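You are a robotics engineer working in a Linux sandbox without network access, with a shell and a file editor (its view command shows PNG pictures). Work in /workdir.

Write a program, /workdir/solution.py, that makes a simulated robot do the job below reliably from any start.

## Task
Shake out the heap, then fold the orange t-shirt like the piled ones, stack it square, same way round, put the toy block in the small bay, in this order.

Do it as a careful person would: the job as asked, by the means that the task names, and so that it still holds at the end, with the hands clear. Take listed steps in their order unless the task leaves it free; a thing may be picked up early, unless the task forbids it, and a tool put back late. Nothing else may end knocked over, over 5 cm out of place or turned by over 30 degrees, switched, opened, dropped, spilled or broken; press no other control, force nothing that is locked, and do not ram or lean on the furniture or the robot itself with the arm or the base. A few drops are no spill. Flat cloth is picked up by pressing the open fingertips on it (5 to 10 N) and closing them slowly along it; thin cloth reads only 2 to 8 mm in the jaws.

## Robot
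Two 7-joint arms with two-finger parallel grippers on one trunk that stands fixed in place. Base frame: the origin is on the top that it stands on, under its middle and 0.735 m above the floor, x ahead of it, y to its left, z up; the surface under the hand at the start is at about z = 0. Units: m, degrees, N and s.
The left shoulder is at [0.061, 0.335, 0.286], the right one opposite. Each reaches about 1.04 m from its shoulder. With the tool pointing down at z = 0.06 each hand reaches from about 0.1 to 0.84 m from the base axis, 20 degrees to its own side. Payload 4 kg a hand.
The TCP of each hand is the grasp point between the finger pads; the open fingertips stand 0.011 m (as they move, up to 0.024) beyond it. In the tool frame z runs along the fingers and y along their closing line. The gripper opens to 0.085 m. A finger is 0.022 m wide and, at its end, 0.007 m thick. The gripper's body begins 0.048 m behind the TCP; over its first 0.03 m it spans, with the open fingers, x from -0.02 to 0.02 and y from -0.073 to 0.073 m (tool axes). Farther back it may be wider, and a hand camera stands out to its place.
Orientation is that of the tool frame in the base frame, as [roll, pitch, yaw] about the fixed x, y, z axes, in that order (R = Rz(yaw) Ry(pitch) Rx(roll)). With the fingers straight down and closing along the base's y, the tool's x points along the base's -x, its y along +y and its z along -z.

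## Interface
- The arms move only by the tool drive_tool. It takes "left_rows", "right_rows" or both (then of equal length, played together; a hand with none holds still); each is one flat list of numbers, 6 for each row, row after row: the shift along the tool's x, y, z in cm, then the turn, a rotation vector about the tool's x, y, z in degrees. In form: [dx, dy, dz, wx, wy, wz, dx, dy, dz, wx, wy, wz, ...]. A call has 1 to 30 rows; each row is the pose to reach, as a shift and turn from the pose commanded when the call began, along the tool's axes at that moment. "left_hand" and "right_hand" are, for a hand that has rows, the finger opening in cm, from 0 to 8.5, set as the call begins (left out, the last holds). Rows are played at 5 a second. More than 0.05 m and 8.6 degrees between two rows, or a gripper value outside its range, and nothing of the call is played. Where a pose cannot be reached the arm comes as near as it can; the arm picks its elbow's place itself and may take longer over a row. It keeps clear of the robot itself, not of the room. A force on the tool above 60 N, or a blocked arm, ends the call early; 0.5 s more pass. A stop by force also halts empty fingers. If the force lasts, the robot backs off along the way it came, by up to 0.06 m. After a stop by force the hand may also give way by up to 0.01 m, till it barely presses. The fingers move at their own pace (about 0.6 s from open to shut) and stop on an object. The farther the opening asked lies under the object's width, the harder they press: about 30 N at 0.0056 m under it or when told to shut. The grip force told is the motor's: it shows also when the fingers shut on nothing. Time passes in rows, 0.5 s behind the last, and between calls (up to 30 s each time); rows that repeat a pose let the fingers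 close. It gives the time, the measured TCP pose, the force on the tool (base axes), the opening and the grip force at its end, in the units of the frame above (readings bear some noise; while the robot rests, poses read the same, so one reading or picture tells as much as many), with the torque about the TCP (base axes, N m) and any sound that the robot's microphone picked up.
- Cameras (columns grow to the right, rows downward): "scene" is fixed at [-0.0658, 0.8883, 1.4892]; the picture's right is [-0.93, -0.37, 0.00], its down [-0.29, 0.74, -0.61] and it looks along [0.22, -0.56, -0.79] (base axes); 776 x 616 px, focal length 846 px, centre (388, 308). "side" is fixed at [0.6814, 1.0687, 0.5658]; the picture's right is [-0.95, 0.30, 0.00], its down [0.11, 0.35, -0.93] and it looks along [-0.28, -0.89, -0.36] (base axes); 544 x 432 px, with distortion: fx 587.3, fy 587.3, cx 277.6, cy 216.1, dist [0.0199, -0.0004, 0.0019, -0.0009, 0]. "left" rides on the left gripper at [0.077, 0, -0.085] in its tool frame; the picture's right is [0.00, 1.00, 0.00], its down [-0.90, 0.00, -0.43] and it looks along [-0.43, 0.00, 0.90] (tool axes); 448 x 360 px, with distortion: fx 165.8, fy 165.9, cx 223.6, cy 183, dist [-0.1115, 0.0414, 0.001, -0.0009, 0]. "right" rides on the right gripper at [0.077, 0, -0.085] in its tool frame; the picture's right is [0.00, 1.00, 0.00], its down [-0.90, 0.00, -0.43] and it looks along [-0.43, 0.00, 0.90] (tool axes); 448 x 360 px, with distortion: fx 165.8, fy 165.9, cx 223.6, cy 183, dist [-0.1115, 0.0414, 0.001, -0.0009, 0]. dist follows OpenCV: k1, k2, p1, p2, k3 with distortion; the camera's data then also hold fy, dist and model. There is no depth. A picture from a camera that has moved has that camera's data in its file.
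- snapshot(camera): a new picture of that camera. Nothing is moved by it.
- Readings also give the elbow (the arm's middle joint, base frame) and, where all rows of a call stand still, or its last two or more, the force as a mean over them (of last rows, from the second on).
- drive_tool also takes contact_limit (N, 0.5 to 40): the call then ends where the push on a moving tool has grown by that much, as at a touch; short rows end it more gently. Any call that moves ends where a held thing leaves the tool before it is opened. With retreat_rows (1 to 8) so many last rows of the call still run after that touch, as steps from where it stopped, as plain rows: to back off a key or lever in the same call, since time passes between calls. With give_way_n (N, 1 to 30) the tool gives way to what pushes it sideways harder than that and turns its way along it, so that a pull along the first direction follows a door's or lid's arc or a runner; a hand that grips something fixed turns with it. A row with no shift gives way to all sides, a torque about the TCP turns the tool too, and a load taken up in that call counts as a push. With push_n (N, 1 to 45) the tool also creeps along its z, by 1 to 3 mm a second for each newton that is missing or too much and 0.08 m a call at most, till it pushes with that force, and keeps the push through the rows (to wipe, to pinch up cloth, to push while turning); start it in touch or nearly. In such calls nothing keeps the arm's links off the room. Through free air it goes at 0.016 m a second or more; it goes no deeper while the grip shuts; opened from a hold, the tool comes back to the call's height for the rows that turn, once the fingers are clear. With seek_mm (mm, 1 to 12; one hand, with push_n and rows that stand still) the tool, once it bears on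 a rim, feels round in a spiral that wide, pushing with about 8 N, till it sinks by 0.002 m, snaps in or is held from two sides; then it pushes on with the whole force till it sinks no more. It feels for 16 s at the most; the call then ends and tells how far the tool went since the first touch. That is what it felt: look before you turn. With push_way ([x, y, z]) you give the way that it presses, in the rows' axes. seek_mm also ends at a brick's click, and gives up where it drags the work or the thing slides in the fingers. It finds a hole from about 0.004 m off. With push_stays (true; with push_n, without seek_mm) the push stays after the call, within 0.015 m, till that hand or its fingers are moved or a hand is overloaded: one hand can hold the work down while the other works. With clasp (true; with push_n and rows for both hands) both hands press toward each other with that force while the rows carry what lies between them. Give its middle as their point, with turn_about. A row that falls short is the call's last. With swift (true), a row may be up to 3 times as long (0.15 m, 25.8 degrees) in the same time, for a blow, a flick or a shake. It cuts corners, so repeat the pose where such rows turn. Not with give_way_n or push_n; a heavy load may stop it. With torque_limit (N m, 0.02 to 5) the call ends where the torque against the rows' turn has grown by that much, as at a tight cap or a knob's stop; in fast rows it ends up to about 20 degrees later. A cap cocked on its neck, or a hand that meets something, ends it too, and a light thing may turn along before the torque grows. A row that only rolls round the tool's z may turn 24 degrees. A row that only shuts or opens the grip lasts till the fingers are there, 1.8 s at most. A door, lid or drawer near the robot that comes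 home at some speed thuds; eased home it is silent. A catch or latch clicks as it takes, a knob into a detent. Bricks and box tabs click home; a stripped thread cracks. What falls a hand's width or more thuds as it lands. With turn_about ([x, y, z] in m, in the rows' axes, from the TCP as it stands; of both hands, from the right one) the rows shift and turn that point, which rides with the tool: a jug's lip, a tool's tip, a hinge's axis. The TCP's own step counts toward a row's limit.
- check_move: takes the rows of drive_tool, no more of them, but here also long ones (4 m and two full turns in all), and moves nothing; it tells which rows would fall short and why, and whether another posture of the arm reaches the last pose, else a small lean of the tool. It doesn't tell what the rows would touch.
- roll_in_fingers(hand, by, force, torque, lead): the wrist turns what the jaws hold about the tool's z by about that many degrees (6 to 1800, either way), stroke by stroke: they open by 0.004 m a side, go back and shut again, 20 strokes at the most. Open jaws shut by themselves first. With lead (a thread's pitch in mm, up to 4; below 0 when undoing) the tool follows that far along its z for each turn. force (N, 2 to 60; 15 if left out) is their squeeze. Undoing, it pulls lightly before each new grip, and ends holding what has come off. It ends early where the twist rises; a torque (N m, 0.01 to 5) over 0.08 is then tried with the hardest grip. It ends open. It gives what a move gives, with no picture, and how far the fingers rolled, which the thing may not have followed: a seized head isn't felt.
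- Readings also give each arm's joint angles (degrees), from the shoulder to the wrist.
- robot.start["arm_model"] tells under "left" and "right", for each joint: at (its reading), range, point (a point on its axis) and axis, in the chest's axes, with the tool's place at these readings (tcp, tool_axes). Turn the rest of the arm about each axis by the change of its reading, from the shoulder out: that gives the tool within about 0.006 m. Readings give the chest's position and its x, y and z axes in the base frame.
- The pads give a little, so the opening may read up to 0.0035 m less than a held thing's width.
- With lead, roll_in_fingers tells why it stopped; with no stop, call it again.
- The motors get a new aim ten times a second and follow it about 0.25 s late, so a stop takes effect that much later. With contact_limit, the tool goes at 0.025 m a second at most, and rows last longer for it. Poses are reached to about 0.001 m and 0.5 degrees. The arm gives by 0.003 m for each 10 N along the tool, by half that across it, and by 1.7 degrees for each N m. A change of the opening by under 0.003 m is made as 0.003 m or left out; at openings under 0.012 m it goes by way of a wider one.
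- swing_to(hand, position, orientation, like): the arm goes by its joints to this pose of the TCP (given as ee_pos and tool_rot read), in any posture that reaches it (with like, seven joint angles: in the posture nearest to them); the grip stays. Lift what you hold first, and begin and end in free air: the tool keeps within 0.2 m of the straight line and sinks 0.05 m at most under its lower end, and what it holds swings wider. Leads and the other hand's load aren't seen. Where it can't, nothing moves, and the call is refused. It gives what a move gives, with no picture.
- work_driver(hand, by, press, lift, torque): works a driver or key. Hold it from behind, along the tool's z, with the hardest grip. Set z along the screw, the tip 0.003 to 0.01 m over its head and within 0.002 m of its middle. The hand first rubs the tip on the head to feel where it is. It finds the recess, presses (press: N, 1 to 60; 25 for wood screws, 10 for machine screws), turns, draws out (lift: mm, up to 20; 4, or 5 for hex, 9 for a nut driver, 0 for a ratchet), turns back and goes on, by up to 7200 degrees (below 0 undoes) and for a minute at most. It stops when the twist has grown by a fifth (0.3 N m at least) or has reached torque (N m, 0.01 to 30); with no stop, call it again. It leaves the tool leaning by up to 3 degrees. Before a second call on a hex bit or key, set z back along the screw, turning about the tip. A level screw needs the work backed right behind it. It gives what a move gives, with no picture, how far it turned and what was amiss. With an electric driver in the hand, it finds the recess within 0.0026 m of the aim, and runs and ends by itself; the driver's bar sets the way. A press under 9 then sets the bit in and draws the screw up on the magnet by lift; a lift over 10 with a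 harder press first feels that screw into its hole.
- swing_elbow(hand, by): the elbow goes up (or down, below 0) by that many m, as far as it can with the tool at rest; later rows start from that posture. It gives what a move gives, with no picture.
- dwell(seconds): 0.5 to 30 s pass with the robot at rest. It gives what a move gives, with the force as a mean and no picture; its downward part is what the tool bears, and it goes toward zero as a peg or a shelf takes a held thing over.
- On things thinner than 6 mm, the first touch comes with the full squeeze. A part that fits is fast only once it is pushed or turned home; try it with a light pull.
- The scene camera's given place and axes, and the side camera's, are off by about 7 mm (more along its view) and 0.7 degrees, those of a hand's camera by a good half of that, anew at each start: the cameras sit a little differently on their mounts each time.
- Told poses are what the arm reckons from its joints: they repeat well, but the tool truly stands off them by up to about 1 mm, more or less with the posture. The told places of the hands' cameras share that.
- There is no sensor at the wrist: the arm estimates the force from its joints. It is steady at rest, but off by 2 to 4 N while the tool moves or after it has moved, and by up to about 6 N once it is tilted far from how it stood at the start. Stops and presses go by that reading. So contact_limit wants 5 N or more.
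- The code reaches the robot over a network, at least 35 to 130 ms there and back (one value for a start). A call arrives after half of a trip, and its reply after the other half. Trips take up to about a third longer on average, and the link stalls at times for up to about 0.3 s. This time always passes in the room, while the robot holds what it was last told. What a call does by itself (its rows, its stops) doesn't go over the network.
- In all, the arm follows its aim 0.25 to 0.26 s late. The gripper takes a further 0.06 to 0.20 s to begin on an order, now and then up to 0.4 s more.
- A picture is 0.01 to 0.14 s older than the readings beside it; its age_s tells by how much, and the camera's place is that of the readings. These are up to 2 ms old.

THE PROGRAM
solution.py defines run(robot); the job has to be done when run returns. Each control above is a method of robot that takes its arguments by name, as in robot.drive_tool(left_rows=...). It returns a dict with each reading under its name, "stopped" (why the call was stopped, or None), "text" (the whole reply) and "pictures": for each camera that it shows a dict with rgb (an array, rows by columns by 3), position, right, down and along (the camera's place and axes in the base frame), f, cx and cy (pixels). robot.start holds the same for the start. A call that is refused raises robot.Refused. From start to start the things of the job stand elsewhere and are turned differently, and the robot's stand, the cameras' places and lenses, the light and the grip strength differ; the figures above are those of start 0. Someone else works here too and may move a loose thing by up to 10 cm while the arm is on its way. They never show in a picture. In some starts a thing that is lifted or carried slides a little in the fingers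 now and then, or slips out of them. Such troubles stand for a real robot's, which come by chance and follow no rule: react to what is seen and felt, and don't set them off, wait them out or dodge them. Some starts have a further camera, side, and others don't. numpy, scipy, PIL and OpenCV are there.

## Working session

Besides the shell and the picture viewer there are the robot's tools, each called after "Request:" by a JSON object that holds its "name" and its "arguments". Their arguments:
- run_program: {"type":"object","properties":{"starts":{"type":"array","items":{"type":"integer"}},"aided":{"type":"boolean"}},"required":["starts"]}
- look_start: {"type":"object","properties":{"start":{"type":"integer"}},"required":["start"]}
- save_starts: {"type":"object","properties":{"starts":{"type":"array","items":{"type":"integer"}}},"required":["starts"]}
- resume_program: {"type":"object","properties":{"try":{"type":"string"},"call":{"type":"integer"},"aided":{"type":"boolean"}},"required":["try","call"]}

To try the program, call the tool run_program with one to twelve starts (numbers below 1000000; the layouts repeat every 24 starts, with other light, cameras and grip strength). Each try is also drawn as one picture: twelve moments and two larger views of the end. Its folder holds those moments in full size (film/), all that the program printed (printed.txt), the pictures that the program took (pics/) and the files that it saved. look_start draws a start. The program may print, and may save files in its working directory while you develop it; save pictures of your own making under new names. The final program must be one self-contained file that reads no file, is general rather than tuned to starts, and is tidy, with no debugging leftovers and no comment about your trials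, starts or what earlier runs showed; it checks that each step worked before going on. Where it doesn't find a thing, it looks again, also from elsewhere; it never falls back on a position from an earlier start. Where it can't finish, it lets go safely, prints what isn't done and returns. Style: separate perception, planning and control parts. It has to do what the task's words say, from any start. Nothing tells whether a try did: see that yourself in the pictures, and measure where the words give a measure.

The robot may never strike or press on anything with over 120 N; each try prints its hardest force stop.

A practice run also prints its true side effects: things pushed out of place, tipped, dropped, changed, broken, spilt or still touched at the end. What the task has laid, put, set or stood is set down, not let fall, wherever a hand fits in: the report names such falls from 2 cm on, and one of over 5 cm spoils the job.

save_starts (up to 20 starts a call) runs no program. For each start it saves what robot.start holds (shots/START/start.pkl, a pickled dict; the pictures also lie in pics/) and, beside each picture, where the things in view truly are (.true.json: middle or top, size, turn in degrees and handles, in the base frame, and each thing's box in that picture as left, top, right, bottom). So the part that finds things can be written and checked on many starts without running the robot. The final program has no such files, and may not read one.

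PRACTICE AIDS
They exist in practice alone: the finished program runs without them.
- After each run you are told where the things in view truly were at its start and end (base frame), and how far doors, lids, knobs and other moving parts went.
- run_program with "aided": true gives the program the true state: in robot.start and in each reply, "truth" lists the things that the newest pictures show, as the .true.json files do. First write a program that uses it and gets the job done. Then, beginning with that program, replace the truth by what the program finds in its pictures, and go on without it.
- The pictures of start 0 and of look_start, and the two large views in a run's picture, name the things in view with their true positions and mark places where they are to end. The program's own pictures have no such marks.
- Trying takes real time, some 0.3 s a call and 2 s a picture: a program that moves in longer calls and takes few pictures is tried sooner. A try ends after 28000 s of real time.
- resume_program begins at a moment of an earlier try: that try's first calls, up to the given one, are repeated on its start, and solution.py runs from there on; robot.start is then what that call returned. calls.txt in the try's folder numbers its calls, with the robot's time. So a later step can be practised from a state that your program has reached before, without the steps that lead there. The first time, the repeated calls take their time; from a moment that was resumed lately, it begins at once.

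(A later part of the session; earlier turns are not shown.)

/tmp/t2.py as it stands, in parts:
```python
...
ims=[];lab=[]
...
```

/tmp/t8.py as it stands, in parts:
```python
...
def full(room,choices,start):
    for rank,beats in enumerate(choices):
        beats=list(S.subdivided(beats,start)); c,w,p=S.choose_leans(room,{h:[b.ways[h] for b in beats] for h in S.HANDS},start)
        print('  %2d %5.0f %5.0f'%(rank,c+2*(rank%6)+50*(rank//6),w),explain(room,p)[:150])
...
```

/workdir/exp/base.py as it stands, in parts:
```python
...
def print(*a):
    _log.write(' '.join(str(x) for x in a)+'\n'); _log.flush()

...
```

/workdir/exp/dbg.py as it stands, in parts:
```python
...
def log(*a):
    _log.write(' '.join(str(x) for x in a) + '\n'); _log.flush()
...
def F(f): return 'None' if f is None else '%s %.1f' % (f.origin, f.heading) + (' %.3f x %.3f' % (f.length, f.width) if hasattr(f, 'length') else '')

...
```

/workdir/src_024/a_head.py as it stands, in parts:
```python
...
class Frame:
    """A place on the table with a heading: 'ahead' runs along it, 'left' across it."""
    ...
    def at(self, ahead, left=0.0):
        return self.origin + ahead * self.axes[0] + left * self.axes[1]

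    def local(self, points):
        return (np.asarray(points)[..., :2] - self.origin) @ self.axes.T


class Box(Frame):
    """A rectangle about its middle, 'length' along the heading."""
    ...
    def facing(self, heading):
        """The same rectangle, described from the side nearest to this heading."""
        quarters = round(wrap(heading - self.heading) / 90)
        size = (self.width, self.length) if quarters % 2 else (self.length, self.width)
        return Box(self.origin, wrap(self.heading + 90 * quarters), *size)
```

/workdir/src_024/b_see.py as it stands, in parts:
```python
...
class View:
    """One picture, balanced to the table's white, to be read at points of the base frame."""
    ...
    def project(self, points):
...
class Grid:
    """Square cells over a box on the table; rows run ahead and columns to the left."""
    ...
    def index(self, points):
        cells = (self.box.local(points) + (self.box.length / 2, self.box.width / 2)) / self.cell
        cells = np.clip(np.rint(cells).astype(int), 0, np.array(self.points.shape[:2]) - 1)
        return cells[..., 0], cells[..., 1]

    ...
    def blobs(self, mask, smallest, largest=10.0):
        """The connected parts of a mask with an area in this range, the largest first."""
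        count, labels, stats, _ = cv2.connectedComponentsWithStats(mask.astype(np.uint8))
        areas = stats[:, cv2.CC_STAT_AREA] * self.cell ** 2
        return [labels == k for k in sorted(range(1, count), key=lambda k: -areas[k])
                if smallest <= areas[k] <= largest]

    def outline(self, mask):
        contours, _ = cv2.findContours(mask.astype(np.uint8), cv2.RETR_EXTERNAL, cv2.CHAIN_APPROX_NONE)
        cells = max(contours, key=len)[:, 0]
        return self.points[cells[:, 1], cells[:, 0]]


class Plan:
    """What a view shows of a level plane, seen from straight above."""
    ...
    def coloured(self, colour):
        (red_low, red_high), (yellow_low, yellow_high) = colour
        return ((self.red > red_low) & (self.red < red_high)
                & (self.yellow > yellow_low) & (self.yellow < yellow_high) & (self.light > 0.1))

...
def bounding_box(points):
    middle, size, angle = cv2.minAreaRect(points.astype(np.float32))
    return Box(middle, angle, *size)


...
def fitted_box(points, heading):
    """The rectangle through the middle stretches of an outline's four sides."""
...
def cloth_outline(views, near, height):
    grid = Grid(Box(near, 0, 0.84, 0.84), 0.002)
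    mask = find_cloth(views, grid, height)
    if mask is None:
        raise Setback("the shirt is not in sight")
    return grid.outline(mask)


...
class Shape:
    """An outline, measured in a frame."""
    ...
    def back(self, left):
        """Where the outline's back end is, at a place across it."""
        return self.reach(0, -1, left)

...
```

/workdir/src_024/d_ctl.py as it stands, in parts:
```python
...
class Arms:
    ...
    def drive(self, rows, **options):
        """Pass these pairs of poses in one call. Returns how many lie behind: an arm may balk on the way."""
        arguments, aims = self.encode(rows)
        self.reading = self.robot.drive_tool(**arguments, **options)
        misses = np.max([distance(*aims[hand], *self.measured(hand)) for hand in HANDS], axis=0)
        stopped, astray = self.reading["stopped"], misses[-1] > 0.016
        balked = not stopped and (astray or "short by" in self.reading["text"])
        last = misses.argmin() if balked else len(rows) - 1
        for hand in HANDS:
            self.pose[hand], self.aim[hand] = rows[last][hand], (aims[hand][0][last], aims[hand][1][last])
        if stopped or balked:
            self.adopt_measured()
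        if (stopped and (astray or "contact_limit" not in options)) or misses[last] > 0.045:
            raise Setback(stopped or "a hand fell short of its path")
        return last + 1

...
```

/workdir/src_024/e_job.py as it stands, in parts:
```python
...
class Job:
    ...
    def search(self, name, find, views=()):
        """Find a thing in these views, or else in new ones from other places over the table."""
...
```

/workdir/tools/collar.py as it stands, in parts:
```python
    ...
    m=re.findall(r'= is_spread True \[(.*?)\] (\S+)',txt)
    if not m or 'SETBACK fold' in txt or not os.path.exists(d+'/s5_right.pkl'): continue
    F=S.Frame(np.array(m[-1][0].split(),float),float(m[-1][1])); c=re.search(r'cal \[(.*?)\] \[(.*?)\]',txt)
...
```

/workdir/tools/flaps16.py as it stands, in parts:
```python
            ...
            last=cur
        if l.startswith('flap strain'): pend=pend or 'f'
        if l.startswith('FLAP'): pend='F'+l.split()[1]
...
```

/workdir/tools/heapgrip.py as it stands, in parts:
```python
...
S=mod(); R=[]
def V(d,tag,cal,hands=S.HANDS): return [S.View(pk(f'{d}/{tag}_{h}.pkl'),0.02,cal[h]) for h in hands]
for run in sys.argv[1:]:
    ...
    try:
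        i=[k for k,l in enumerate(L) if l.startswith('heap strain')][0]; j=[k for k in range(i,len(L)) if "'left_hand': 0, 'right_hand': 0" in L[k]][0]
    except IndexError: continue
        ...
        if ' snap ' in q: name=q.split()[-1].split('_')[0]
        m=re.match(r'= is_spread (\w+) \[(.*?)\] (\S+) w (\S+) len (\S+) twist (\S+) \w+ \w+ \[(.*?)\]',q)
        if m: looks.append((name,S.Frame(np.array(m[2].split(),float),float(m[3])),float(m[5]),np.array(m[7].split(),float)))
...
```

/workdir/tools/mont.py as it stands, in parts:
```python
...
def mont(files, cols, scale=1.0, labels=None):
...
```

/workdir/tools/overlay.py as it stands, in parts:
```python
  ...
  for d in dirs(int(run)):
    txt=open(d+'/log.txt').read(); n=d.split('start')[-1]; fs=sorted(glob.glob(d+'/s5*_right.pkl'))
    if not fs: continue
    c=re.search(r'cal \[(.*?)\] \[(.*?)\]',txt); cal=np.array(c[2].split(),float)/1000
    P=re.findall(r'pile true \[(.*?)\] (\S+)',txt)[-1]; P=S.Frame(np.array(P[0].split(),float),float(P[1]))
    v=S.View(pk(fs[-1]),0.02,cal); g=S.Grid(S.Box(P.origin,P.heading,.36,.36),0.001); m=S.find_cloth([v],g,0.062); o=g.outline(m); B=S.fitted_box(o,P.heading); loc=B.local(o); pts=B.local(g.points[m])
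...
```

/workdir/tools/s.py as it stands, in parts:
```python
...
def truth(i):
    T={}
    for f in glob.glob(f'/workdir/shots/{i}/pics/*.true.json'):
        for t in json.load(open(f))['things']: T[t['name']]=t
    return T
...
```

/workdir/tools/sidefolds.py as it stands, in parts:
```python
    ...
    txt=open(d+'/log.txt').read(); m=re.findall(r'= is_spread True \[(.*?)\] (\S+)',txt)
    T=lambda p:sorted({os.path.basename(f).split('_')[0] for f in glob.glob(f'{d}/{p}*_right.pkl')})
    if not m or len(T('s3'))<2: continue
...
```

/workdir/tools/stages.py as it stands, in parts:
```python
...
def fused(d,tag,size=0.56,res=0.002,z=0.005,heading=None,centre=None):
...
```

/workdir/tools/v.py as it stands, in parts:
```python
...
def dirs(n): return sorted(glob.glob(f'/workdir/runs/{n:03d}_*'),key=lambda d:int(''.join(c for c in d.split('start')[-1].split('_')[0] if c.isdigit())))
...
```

View /workdir/out/a.png

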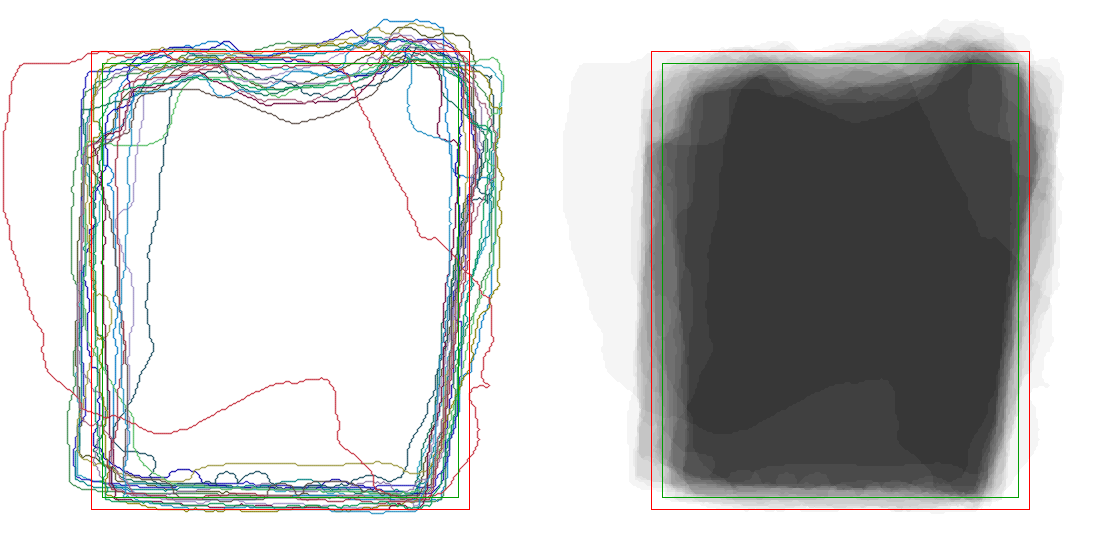

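```bash
cd /workdir; grep -A32 "^half strain" runs/024_start3010/log.txt | cut -c1-200; cat > tools/half.py <<'EOF'
"""python -m tools.half RUN [starts]: strip with the grips, packet with the places of release, packet on the pile"""
from tools.s import *
from tools.stages import fused
import re,ast
S=mod(); ims=[]; res=0.0011
def tips(L,j,leans):
    P=[np.array(ast.literal_eval(re.search(r'\[.*?\]',L[j+k])[0])) for k in (1,2)]
    return [p[:2]+0.024*np.sin(np.radians(l)) for p,l in zip(P,leans)]
for d in dirs(int(sys.argv[1])):
    n=d.split('start')[-1]
    if sys.argv[2:] and n not in sys.argv[2:]: continue
    L=open(d+'/log.txt').read().split('\n'); txt='\n'.join(L)
    if 'half strain' not in txt or not os.path.exists(d+'/s5_right.pkl'): continue
    i=[k for k,l in enumerate(L) if l.startswith('half strain')][0]; m=re.findall(r'= is_halved False \[(.*?)\] (\S+) (\S+)',txt)[0]; F=S.Frame(np.array(m[0].split(),float),float(m[1])); ln=float(m[2])
    plan=[[x for x in l.split()[1:]] for l in L[i:i+8] if re.match(r'\s+[lr] -?\d+:',l)]; k=[q for q,x in enumerate(plan[0]) if x.endswith('*')][0]
    lean=lambda q:[np.array(p[q].strip('*').split(':')[1].split(','),float) for p in plan]
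    j=[q for q in range(i,len(L)) if "'left_hand': 0, 'right_hand': 0" in L[q]][0]; j2=[q for q in range(j,len(L)) if "'left_hand': 2.0" in L[q]][0]; j2=[q for q in range(j,j2) if 'drive_tool' in L[q]][-1]
    G=tips(L,j,lean(k)); E=tips(L,j2,lean(-5))
    T=lambda p:sorted({os.path.basename(f).split('_')[0] for f in glob.glob(f'{d}/{p}*_right.pkl')})
    row=[]
    for t,c,hd,z,Q in [(T('s3')[-1],F.at(-ln/2+0.12),180,0.008,G),(T('s4')[-1],F.at(ln/2-0.09),0,0.02,E)]:
        o=fused(d,t,(0.29,0.24),res,z,F.heading+hd,c); H,W=o.shape[:2]; B=S.Frame(c,F.heading+hd)
        for l in (-0.09,0.09): o[::6,int(W/2+l/res)]=(255,255,0)
        for q in Q: a,b=B.local(q); cv2.circle(o,(int(W/2-b/res),int(H/2-a/res)),4,(0,255,0),1,cv2.LINE_AA)
        row.append(o[:,::-1] if hd else o)
    P=re.findall(r'pile true \[(.*?)\] (\S+)',txt)[-1]; row.append(fused(d,T('s5')[0],(0.29,.24),res,0.06,float(P[1]),np.array(P[0].split(),float)))
    o=np.ascontiguousarray(np.hstack(row)); cv2.putText(o,n,(4,14),0,0.5,(0,0,255),1); ims.append(o)
cv2.imwrite('out/a.png',mont(ims,2,1.0,['']*len(ims)))
EOF
python -m tools.half 24 2887 2911 2935 2999 3010 3040 3089 3149
```

```text
half strain 0 choices 3 clear 3
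   #66 check_move 20 {} t None real 1 None
      check every row is in reach
     l 144:-16,-9 139:-12,-6 133:-8,-3 128:-12,-6 128:-12,-6 128:4,6 128:4,6 128:4,6* 128:-9,-2 128:-4,-1 128:2,3 128:1,1 128:-1,-1 128:4,-11 128:1,-16 128:-2,-21 128:-2,-21 128:-2,-21 128:-2,-21 128:
     r -30:6,7 -30:-3,12 -31:-4,12 -31:-13,16 -31:-13,16 -31:-13,16 -31:-13,16 -31:-13,16* -31:-11,21 -31:-14,16 -31:-15,14 -31:-16,12 -31:-13,18 -31:0,19 -31:11,17 -31:13,21 -31:13,21 -31:13,21 -31:1
     elbows_up False 
   #67 drive_tool 7 {'left_hand': 3.5, 'right_hand': 3.5} t 127.8 real 2 None
      l [0.2852, 0.11, 0.1258] [-1.2, 2.6, 0.4] w 0.0351 0.1 [  38   21    5  122  -16   44 -152]
      r [0.3741, 0.0359, 0.1274] [0.6, -2.1, 3.1] w 0.0348 0.0 [ 49  34  16 100 -33  51 -45]
      off [-0.7  0.5 -0.7] [-0.2 -0.  -0.5]
   #68 drive_tool 6 {'left_hand': 3.5, 'right_hand': 3.5} t 129.6 real 18 None
      l [0.2765, 0.0824, 0.0258] [-0.9, 1.7, 6.5] w 0.0356 1.1 [  69   36   19  127  -13   22 -169]
      r [0.3564, 0.0194, 0.0279] [-0.1, -1.6, 9.4] w 0.0348 0.5 [ 42  44   9 106 -44  41 -30]
      off [ 0.2 -0.1  2.1] [-0.2 -0.1  2.3]
   #69 drive_tool 1 {'left_hand': 0, 'right_hand': 0} t 135.2 real 124 None
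      l [0.2781, 0.0818, 0.0272] [1.4, 2.2, 9.4] w 0.0049 42.4 [  69   36   20  127  -13   22 -169]
      r [0.3582, 0.0196, 0.0284] [0.4, -1.8, 7.8] w 0.0076 7.4 [ 41  44   9 106 -44  41 -30]
      off [ 1.8 -0.7  3.5] [1.6 0.1 2.8]
   #70 drive_tool 9 {} t 137.7 real 47 None
      l [0.3769, 0.2456, 0.1731] [-0.1, -0.2, 0.1] w 0.0049 41.3 [  34   13   22  120   -5   47 -137]
      r [0.4601, 0.1866, 0.1758] [-0.7, -0.5, 0.6] w 0.0032 42.1 [ 48  58  15  41 -32  88 -68]
      off [-0.   0.8 -0.6] [-0.   0.1 -0.1]
   #71 drive_tool 8 {} t 139.9 real 36 None
      l [0.4773, 0.4145, 0.0406] [-0.6, -0.4, 1.4] w 0.0049 41.8 [-21  44   6 102 -30  49 -80]
      r [0.551, 0.3491, 0.042] [-1.4, -3.1, 6.8] w 0.0032 41.8 [ 58  74  22  32 -28  52 -75]
      off [0.1 0.6 0.3] [0.6 1.4 4.6]
   #72 drive_tool 6 {'left_hand': 2.0, 'right_hand': 2.0} t 143.4 real 48 None
      l [0.4961, 0.4448, 0.0901] [-1.6, -0.1, 0.3] w 0.0197 0.0 [-22  41   8  94 -27  59 -83]
      r [0.5671, 0.3751, 0.0851] [-0.9, -1.2, 1.4] w 0.0205 0.1 [ 59  69  19  40 -30  39 -71]
      off [-0.   0.3 -0.2] [-0.3 -0.1 -0.9]
= fold_in_half None cpu 0.3
s4 strain 0 choices 4 clear 4
     l 133:0,-17 138:3,-12 143:-1,-16 148:-4,-21
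```

View /workdir/out/a.png

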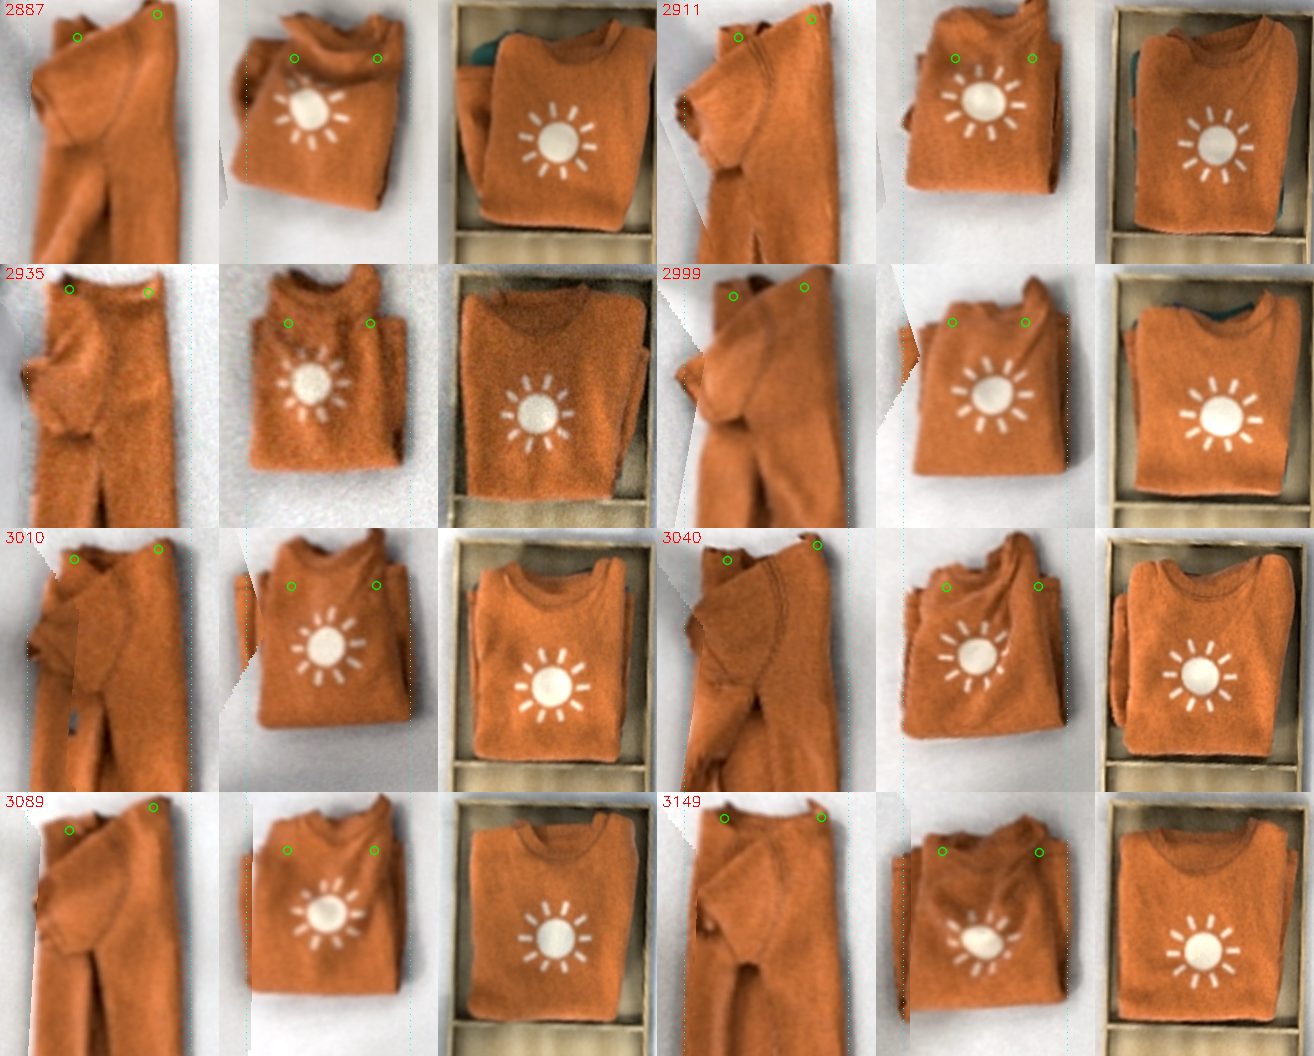

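```bash
cd /workdir; cat > /tmp/pileref.py <<'EOF'
import sys; sys.path.insert(0,'/workdir')
from tools.s import *
from tools.stages import fused
import re
S=mod(); ims=[]
for d in dirs(24):
    txt=open(d+'/log.txt').read(); fs=sorted(glob.glob(d+'/stack*_right.pkl'))
    if not fs: continue
    c=re.search(r'cal \[(.*?)\] \[(.*?)\]',txt); cal=np.array(c[2].split(),float)/1000
    P=re.findall(r'pile true \[(.*?)\] (\S+)',txt)[0]; P=S.Frame(np.array(P[0].split(),float),float(P[1]))
    v=S.View(pk(fs[0]),0.02,cal); g=S.Grid(S.Box(P.origin,P.heading,.36,.36),0.001); m=g.blobs(S.Plan(v,g,0.039).coloured(S.TEAL),0)[0]; o=g.outline(m); B=S.fitted_box(o,P.heading); loc=B.local(o); pts=B.local(g.points[m])
    out=[loc[:,0].max()-B.length/2,loc[:,1].max()-B.width/2,-loc[:,0].min()-B.length/2,-loc[:,1].min()-B.width/2]
    lo,hi=np.percentile(pts,(2,98),axis=0); pout=[loc[:,0].max()-hi[0],loc[:,1].max()-hi[1],lo[0]-loc[:,0].min(),lo[1]-loc[:,1].min()]
    mb=S.bounding_box(o).facing(P.heading); fill=m.sum()*1e-6/mb.length/mb.width
    print(d[-4:],' '.join('%4.0f'%x for x in np.r_[1000*np.r_[B.length,B.width,mb.length,mb.width,hi-lo,out,pout,P.local(mb.origin)],100*fill]))
    if len(ims)<3: ims.append(fused(d,os.path.basename(fs[0]).split('_')[0],(0.29,0.26),0.0007,0.04,P.heading,P.origin))
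cv2.imwrite('out/a.png',np.hstack(ims))
print(truth(0)['folded teal t-shirt']); print(truth(0)['orange t-shirt'])
EOF
python /tmp/pileref.py
```

```text
2887  209  171  216  178  198  164    5    3    1    3   11    7    7    7    2   -3   92
2911  210  172  218  178  199  165    5    3    3    3   10    6    8    7   -3   -3   91
2935  213  173  220  180  201  165    5    3    1    4   11    7    8    8   -2   -4   90
2975  212  173  219  179  199  165    5    3    2    3   11    7    9    7   -0   -2   90
2999  211  172  218  178  200  165    5    3    2    4   10    7    8    7   -5   -4   91
3010  211  172  217  178  199  165    5    3    2    3   11    7    8    7   -5    1   91
3040  209  173  216  179  198  165    5    3    2    3   10    7    7    7   -4   -1   91
3089  211  173  219  180  201  166    5    4    3    3   11    7    8    7   -3   -2   91
3124  209  172  217  179  198  165    5    3    3    3   11    7    8    7   -7   -6   91
3149  211  171  218  178  199  164    5    3    2    4   11    7    8    7   -4   -2   91
{'name': 'folded teal t-shirt', 'centre': [0.415, -0.418, 0.036], 'size': [0.189, 0.229, 0.021], 'yaw': -82.0, 'tilt': 0, 'foot_top_z': [0.026, 0.047], 'box': [-90, 63, 59, 179]}
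{'name': 'orange t-shirt', 'centre': [0.646, -0.04, 0.032], 'corners': [[0.589, 0.068, 0.003], [0.553, 0.024, 0.004], [0.678, -0.163, 0.008], [0.738, -0.097, 0.002]], 'top_z': 0.111, 'own_corners': [[0.567, -0.034, 0.001], [0.64, -0.036, 0.001], [0.682, -0.145, 0.001], [0.602, 0.043, 0.001]], 'lies_open': 0.21, 'neck': [0.726, -0.074, 0.005], 'box': [134, 179, 204, 243]}
```

View /workdir/out/a.png

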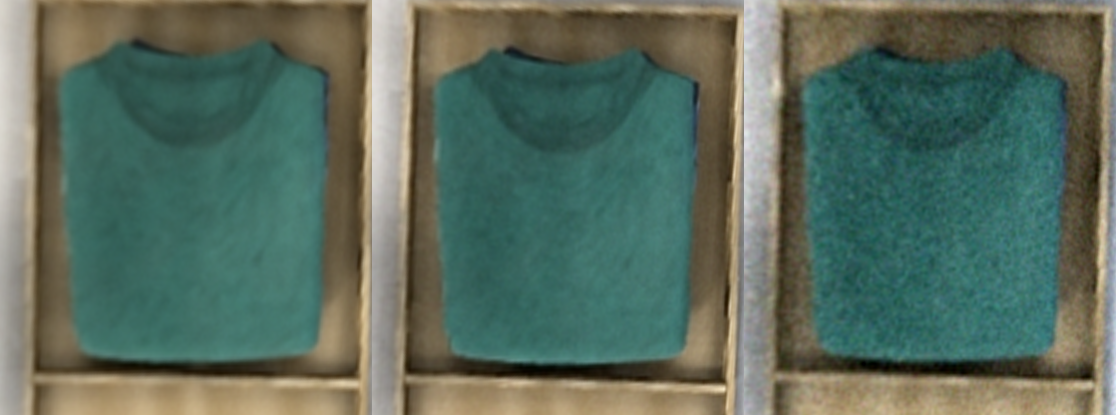

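```bash
cd /workdir; cat > tools/flapsort.py <<'EOF'
"""python -m tools.flapsort RUN..: the left shoulder before and after the flap is opened, sorted by outcome"""
from tools.s import *
from tools.stages import fused
import re,ast
S=mod(); R=[]; res=0.0011
def V(d,tag,cal,hands=S.HANDS): return [S.View(pk(f'{d}/{tag}_{h}.pkl'),0.02,cal[h]) for h in hands]
def top(v,B,z):
    g=S.Grid(B,res); o=cv2.remap(v.camera['rgb'].astype(np.float32),*v.project(np.dstack([g.points,np.full(g.points.shape[:2],z)])),cv2.INTER_CUBIC)
    o=o[:,:,::-1]; k=S.Plan(v,g,z).coloured(S.ORANGE); o=np.clip((o/np.median(o[k][:,2]))**1.5*180,0,255).astype(np.uint8); return g,np.ascontiguousarray(o)
for run in sys.argv[1:]:
  for d in dirs(int(run)):
    n=int(d.split('start')[-1]); L=open(d+'/log.txt').read().split('\n'); txt='\n'.join(L)
    c=re.search(r'cal \[(.*?)\] \[(.*?)\]',txt); cal=dict(zip(S.HANDS,[np.array(x.split(),float)/1000 for x in c.groups()])) if c else None
    for i in [k for k,l in enumerate(L) if l.startswith('flap strain')]:
      try:
        j=[k for k in range(i,len(L)) if "'left_hand': 0, 'right_hand': 0" in L[k]][0]
        P=[np.array(ast.literal_eval(re.search(r'\[.*?\]',L[j+k])[0])) for k in (1,2)]; W=[float(re.search(r' w (\S+)',L[j+k])[1]) for k in (1,2)]
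        Fz=[ast.literal_eval(re.findall(r'\[.*?\]',L[j+k])[1])[2] for k in (1,2)]
        looks=[];name=None
        for k,q in enumerate(L):
            if ' snap ' in q: name=q.split()[-1].split('_')[0]
            m=re.match(r'= is_spread (\w+) \[(.*?)\] (\S+) w (\S+) len (\S+)',q)
            if m: looks.append((k,name,S.Frame(np.array(m[2].split(),float),float(m[3])),float(m[5])))
        _,t0,F0,l0=[x for x in looks if x[0]<i][-1]; _,t1,F1,l1=[x for x in looks if x[0]>i][0]
        sh=S.Shape(S.cloth_outline(V(d,t1,cal),F1.at(-.2),0.004),F1); b=[-1000*sh.back(x) for x in (0.11,0.065,-0.065,-0.11)]
      except Exception as e: print(n,'?',e); continue
      g,a=top(V(d,t0,cal)[0],S.Box(F0.at(-0.23,0.125),F0.heading,0.15,0.2),0.006); r,cc=g.index(P[0][:2]); cv2.circle(a,(int(cc),int(r)),3,(0,255,0),1,cv2.LINE_AA)
      g,o=top(V(d,t1,cal)[0],S.Box(F1.at(-0.36,0.125),F1.heading,0.12,0.2),0.004); im=np.ascontiguousarray(np.vstack([a,o])[:,::-1])
      cv2.putText(im,'%d %d w%.1f f%.0f'%(n,b[1],1000*W[0],Fz[0]),(2,11),0,0.42,(255,255,0),1); R.append((b[1]+b[0],im))
      print(run,n,'grip',np.rint(1000*F0.local(P[0])),np.rint(1000*F0.local(P[1])),'w',W,'fz',Fz,'len',l0,'b',np.rint(b))
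R.sort(key=lambda x:x[0]); cv2.imwrite('out/a.png',mont([r[1] for r in R],7,1.0,['']*len(R)))
EOF
python -m tools.flapsort 22 23 24
```

```text
22 2311 grip [-215.  122.] [-195.  -94.] w [0.0, 0.0029] fz [0.5, 1.8] len 0.275 b [372. 388. 402. 390.]
22 2351 grip [-224.  120.] [-188.  -99.] w [0.0019, 0.0023] fz [1.8, 2.2] len 0.282 b [378. 389. 402. 392.]
22 2362 grip [-245.  120.] [-192.  -93.] w [0.0019, 0.0032] fz [2.4, 0.3] len 0.279 b [353. 359. 403. 393.]
22 2384 grip [-218.  123.] [-198.  -97.] w [0.0024, 0.0032] fz [6.3, -1.8] len 0.276 b [368. 381. 400. 391.]
22 2422 grip [-224.  127.] [-183.  -91.] w [0.0013, 0.0033] fz [4.3, 2.0] len 0.278 b [384. 399. 405. 391.]
22 2438 grip [-225.  120.] [-200.  -95.] w [0.002, 0.0031] fz [1.8, 1.5] len 0.285 b [381. 395. 407. 395.]
22 2464 grip [-232.  122.] [-191.  -90.] w [0.0021, 0.0023] fz [2.1, 0.8] len 0.284 b [383. 402. 405. 392.]
22 2472 grip [-224.  125.] [-192.  -94.] w [0.0023, 0.0031] fz [1.8, -0.3] len 0.283 b [392. 405. 408. 394.]
22 2499 grip [-228.  127.] [-201.  -91.] w [0.0027, 0.0027] fz [3.0, 1.0] len 0.285 b [389. 408. 409. 396.]
22 2525 grip [-224.  125.] [-197.  -94.] w [0.0025, 0.0029] fz [3.0, 0.5] len 0.281 b [377. 399. 404. 391.]
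22 2557 grip [-233.  126.] [-197.  -92.] w [0.0024, 0.0036] fz [3.4, 3.4] len 0.287 b [386. 394. 410. 397.]
22 2587 grip [-225.  127.] [-197.  -91.] w [0.0, 0.0032] fz [2.2, 1.0] len 0.281 b [374. 378. 403. 390.]
23 2599 grip [-226.  121.] [-190.  -97.] w [0.0032, 0.0026] fz [3.3, -0.2] len 0.282 b [383. 399. 400. 388.]
23 2639 grip [-233.  121.] [-191.  -97.] w [0.0021, 0.0024] fz [2.4, 1.4] len 0.285 b [376. 383. 405. 396.]
23 2652 grip [-231.  127.] [-193.  -90.] w [0.0036, 0.0036] fz [3.8, 2.8] len 0.284 b [384. 406. 408. 390.]
23 2680 grip [-233.  126.] [-186.  -90.] w [0.0024, 0.0043] fz [3.6, 1.0] len 0.28 b [378. 398. 407. 395.]
23 2696 grip [-225.  124.] [-192.  -93.] w [0.0024, 0.004] fz [3.1, -0.4] len 0.281 b [384. 388. 405. 390.]
23 2734 grip [-234.  126.] [-199.  -92.] w [0.0027, 0.0035] fz [1.9, 2.8] len 0.283 b [377. 391. 404. 388.]
23 2739 grip [-215.  123.] [-187.  -96.] w [0.0024, 0.0028] fz [2.9, -0.4] len 0.275 b [387. 402. 407. 391.]
23 2761 grip [-229.  127.] [-192.  -91.] w [0.002, 0.0028] fz [4.9, -1.1] len 0.285 b [378. 390. 410. 395.]
23 2786 grip [-211.  127.] [-185.  -92.] w [0.0032, 0.0025] fz [3.5, 1.6] len 0.267 b [384. 402. 398. 380.]
23 2817 grip [-227.  125.] [-197.  -94.] w [0.0025, 0.0032] fz [3.9, 2.0] len 0.285 b [388. 403. 402. 386.]
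23 2849 grip [-232.  124.] [-197.  -93.] w [0.0029, 0.0029] fz [3.3, 2.4] len 0.284 b [376. 390. 403. 392.]
23 2877 grip [-229.  125.] [-198.  -92.] w [0.0021, 0.0027] fz [1.8, 1.3] len 0.284 b [374. 389. 406. 394.]
24 2887 grip [-236.  122.] [-193.  -91.] w [0.0012, 0.0035] fz [2.4, 1.1] len 0.284 b [370. 374. 401. 392.]
24 2911 grip [-235.  123.] [-198.  -91.] w [0.002, 0.0024] fz [1.5, 2.5] len 0.288 b [370. 382. 407. 396.]
24 2935 grip [-239.  124.] [-215.  -91.] w [0.0024, 0.0024] fz [1.7, 0.2] len 0.297 b [389. 411. 411. 395.]
24 2975 grip [-222.  120.] [-191. -103.] w [0.0022, 0.0025] fz [2.2, 2.4] len 0.279 b [366. 374. 399. 391.]
24 2999 grip [-232.  122.] [-194.  -96.] w [0.002, 0.0023] fz [1.7, 1.6] len 0.285 b [372. 380. 392. 388.]
24 3010 grip [-226.  122.] [-193.  -91.] w [0.0024, 0.0024] fz [1.3, 2.7] len 0.287 b [393. 403. 411. 394.]
24 3040 grip [-226.  122.] [-194.  -97.] w [0.0, 0.002] fz [0.6, 1.3] len 0.287 b [385. 392. 405. 393.]
24 3060 grip [-238.  129.] [-192.  -86.] w [0.0027, 0.0036] fz [3.6, 2.4] len 0.275 b [326. 343. 389. 376.]
24 3089 grip [-220.  128.] [-198.  -96.] w [0.0011, 0.0034] fz [0.1, 3.3] len 0.281 b [362. 375. 409. 392.]
24 3124 grip [-219.  122.] [-202.  -98.] w [0.0032, 0.0035] fz [3.2, 0.4] len 0.278 b [387. 404. 408. 392.]
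24 3149 grip [-233.  129.] [-190.  -88.] w [0.0032, 0.0036] fz [2.0, -0.1] len 0.284 b [391. 413. 414. 399.]/workdir/tools/flapsort.py:9: RuntimeWarning: invalid value encountered in power
  o=o[:,:,::-1]; k=S.Plan(v,g,z).coloured(S.ORANGE); o=np.clip((o/np.median(o[k][:,2]))**1.5*180,0,255).astype(np.uint8); return g,np.ascontiguousarray(o)
/workdir/tools/flapsort.py:9: RuntimeWarning: invalid value encountered in cast
  o=o[:,:,::-1]; k=S.Plan(v,g,z).coloured(S.ORANGE); o=np.clip((o/np.median(o[k][:,2]))**1.5*180,0,255).astype(np.uint8); return g,np.ascontiguousarray(o)
```

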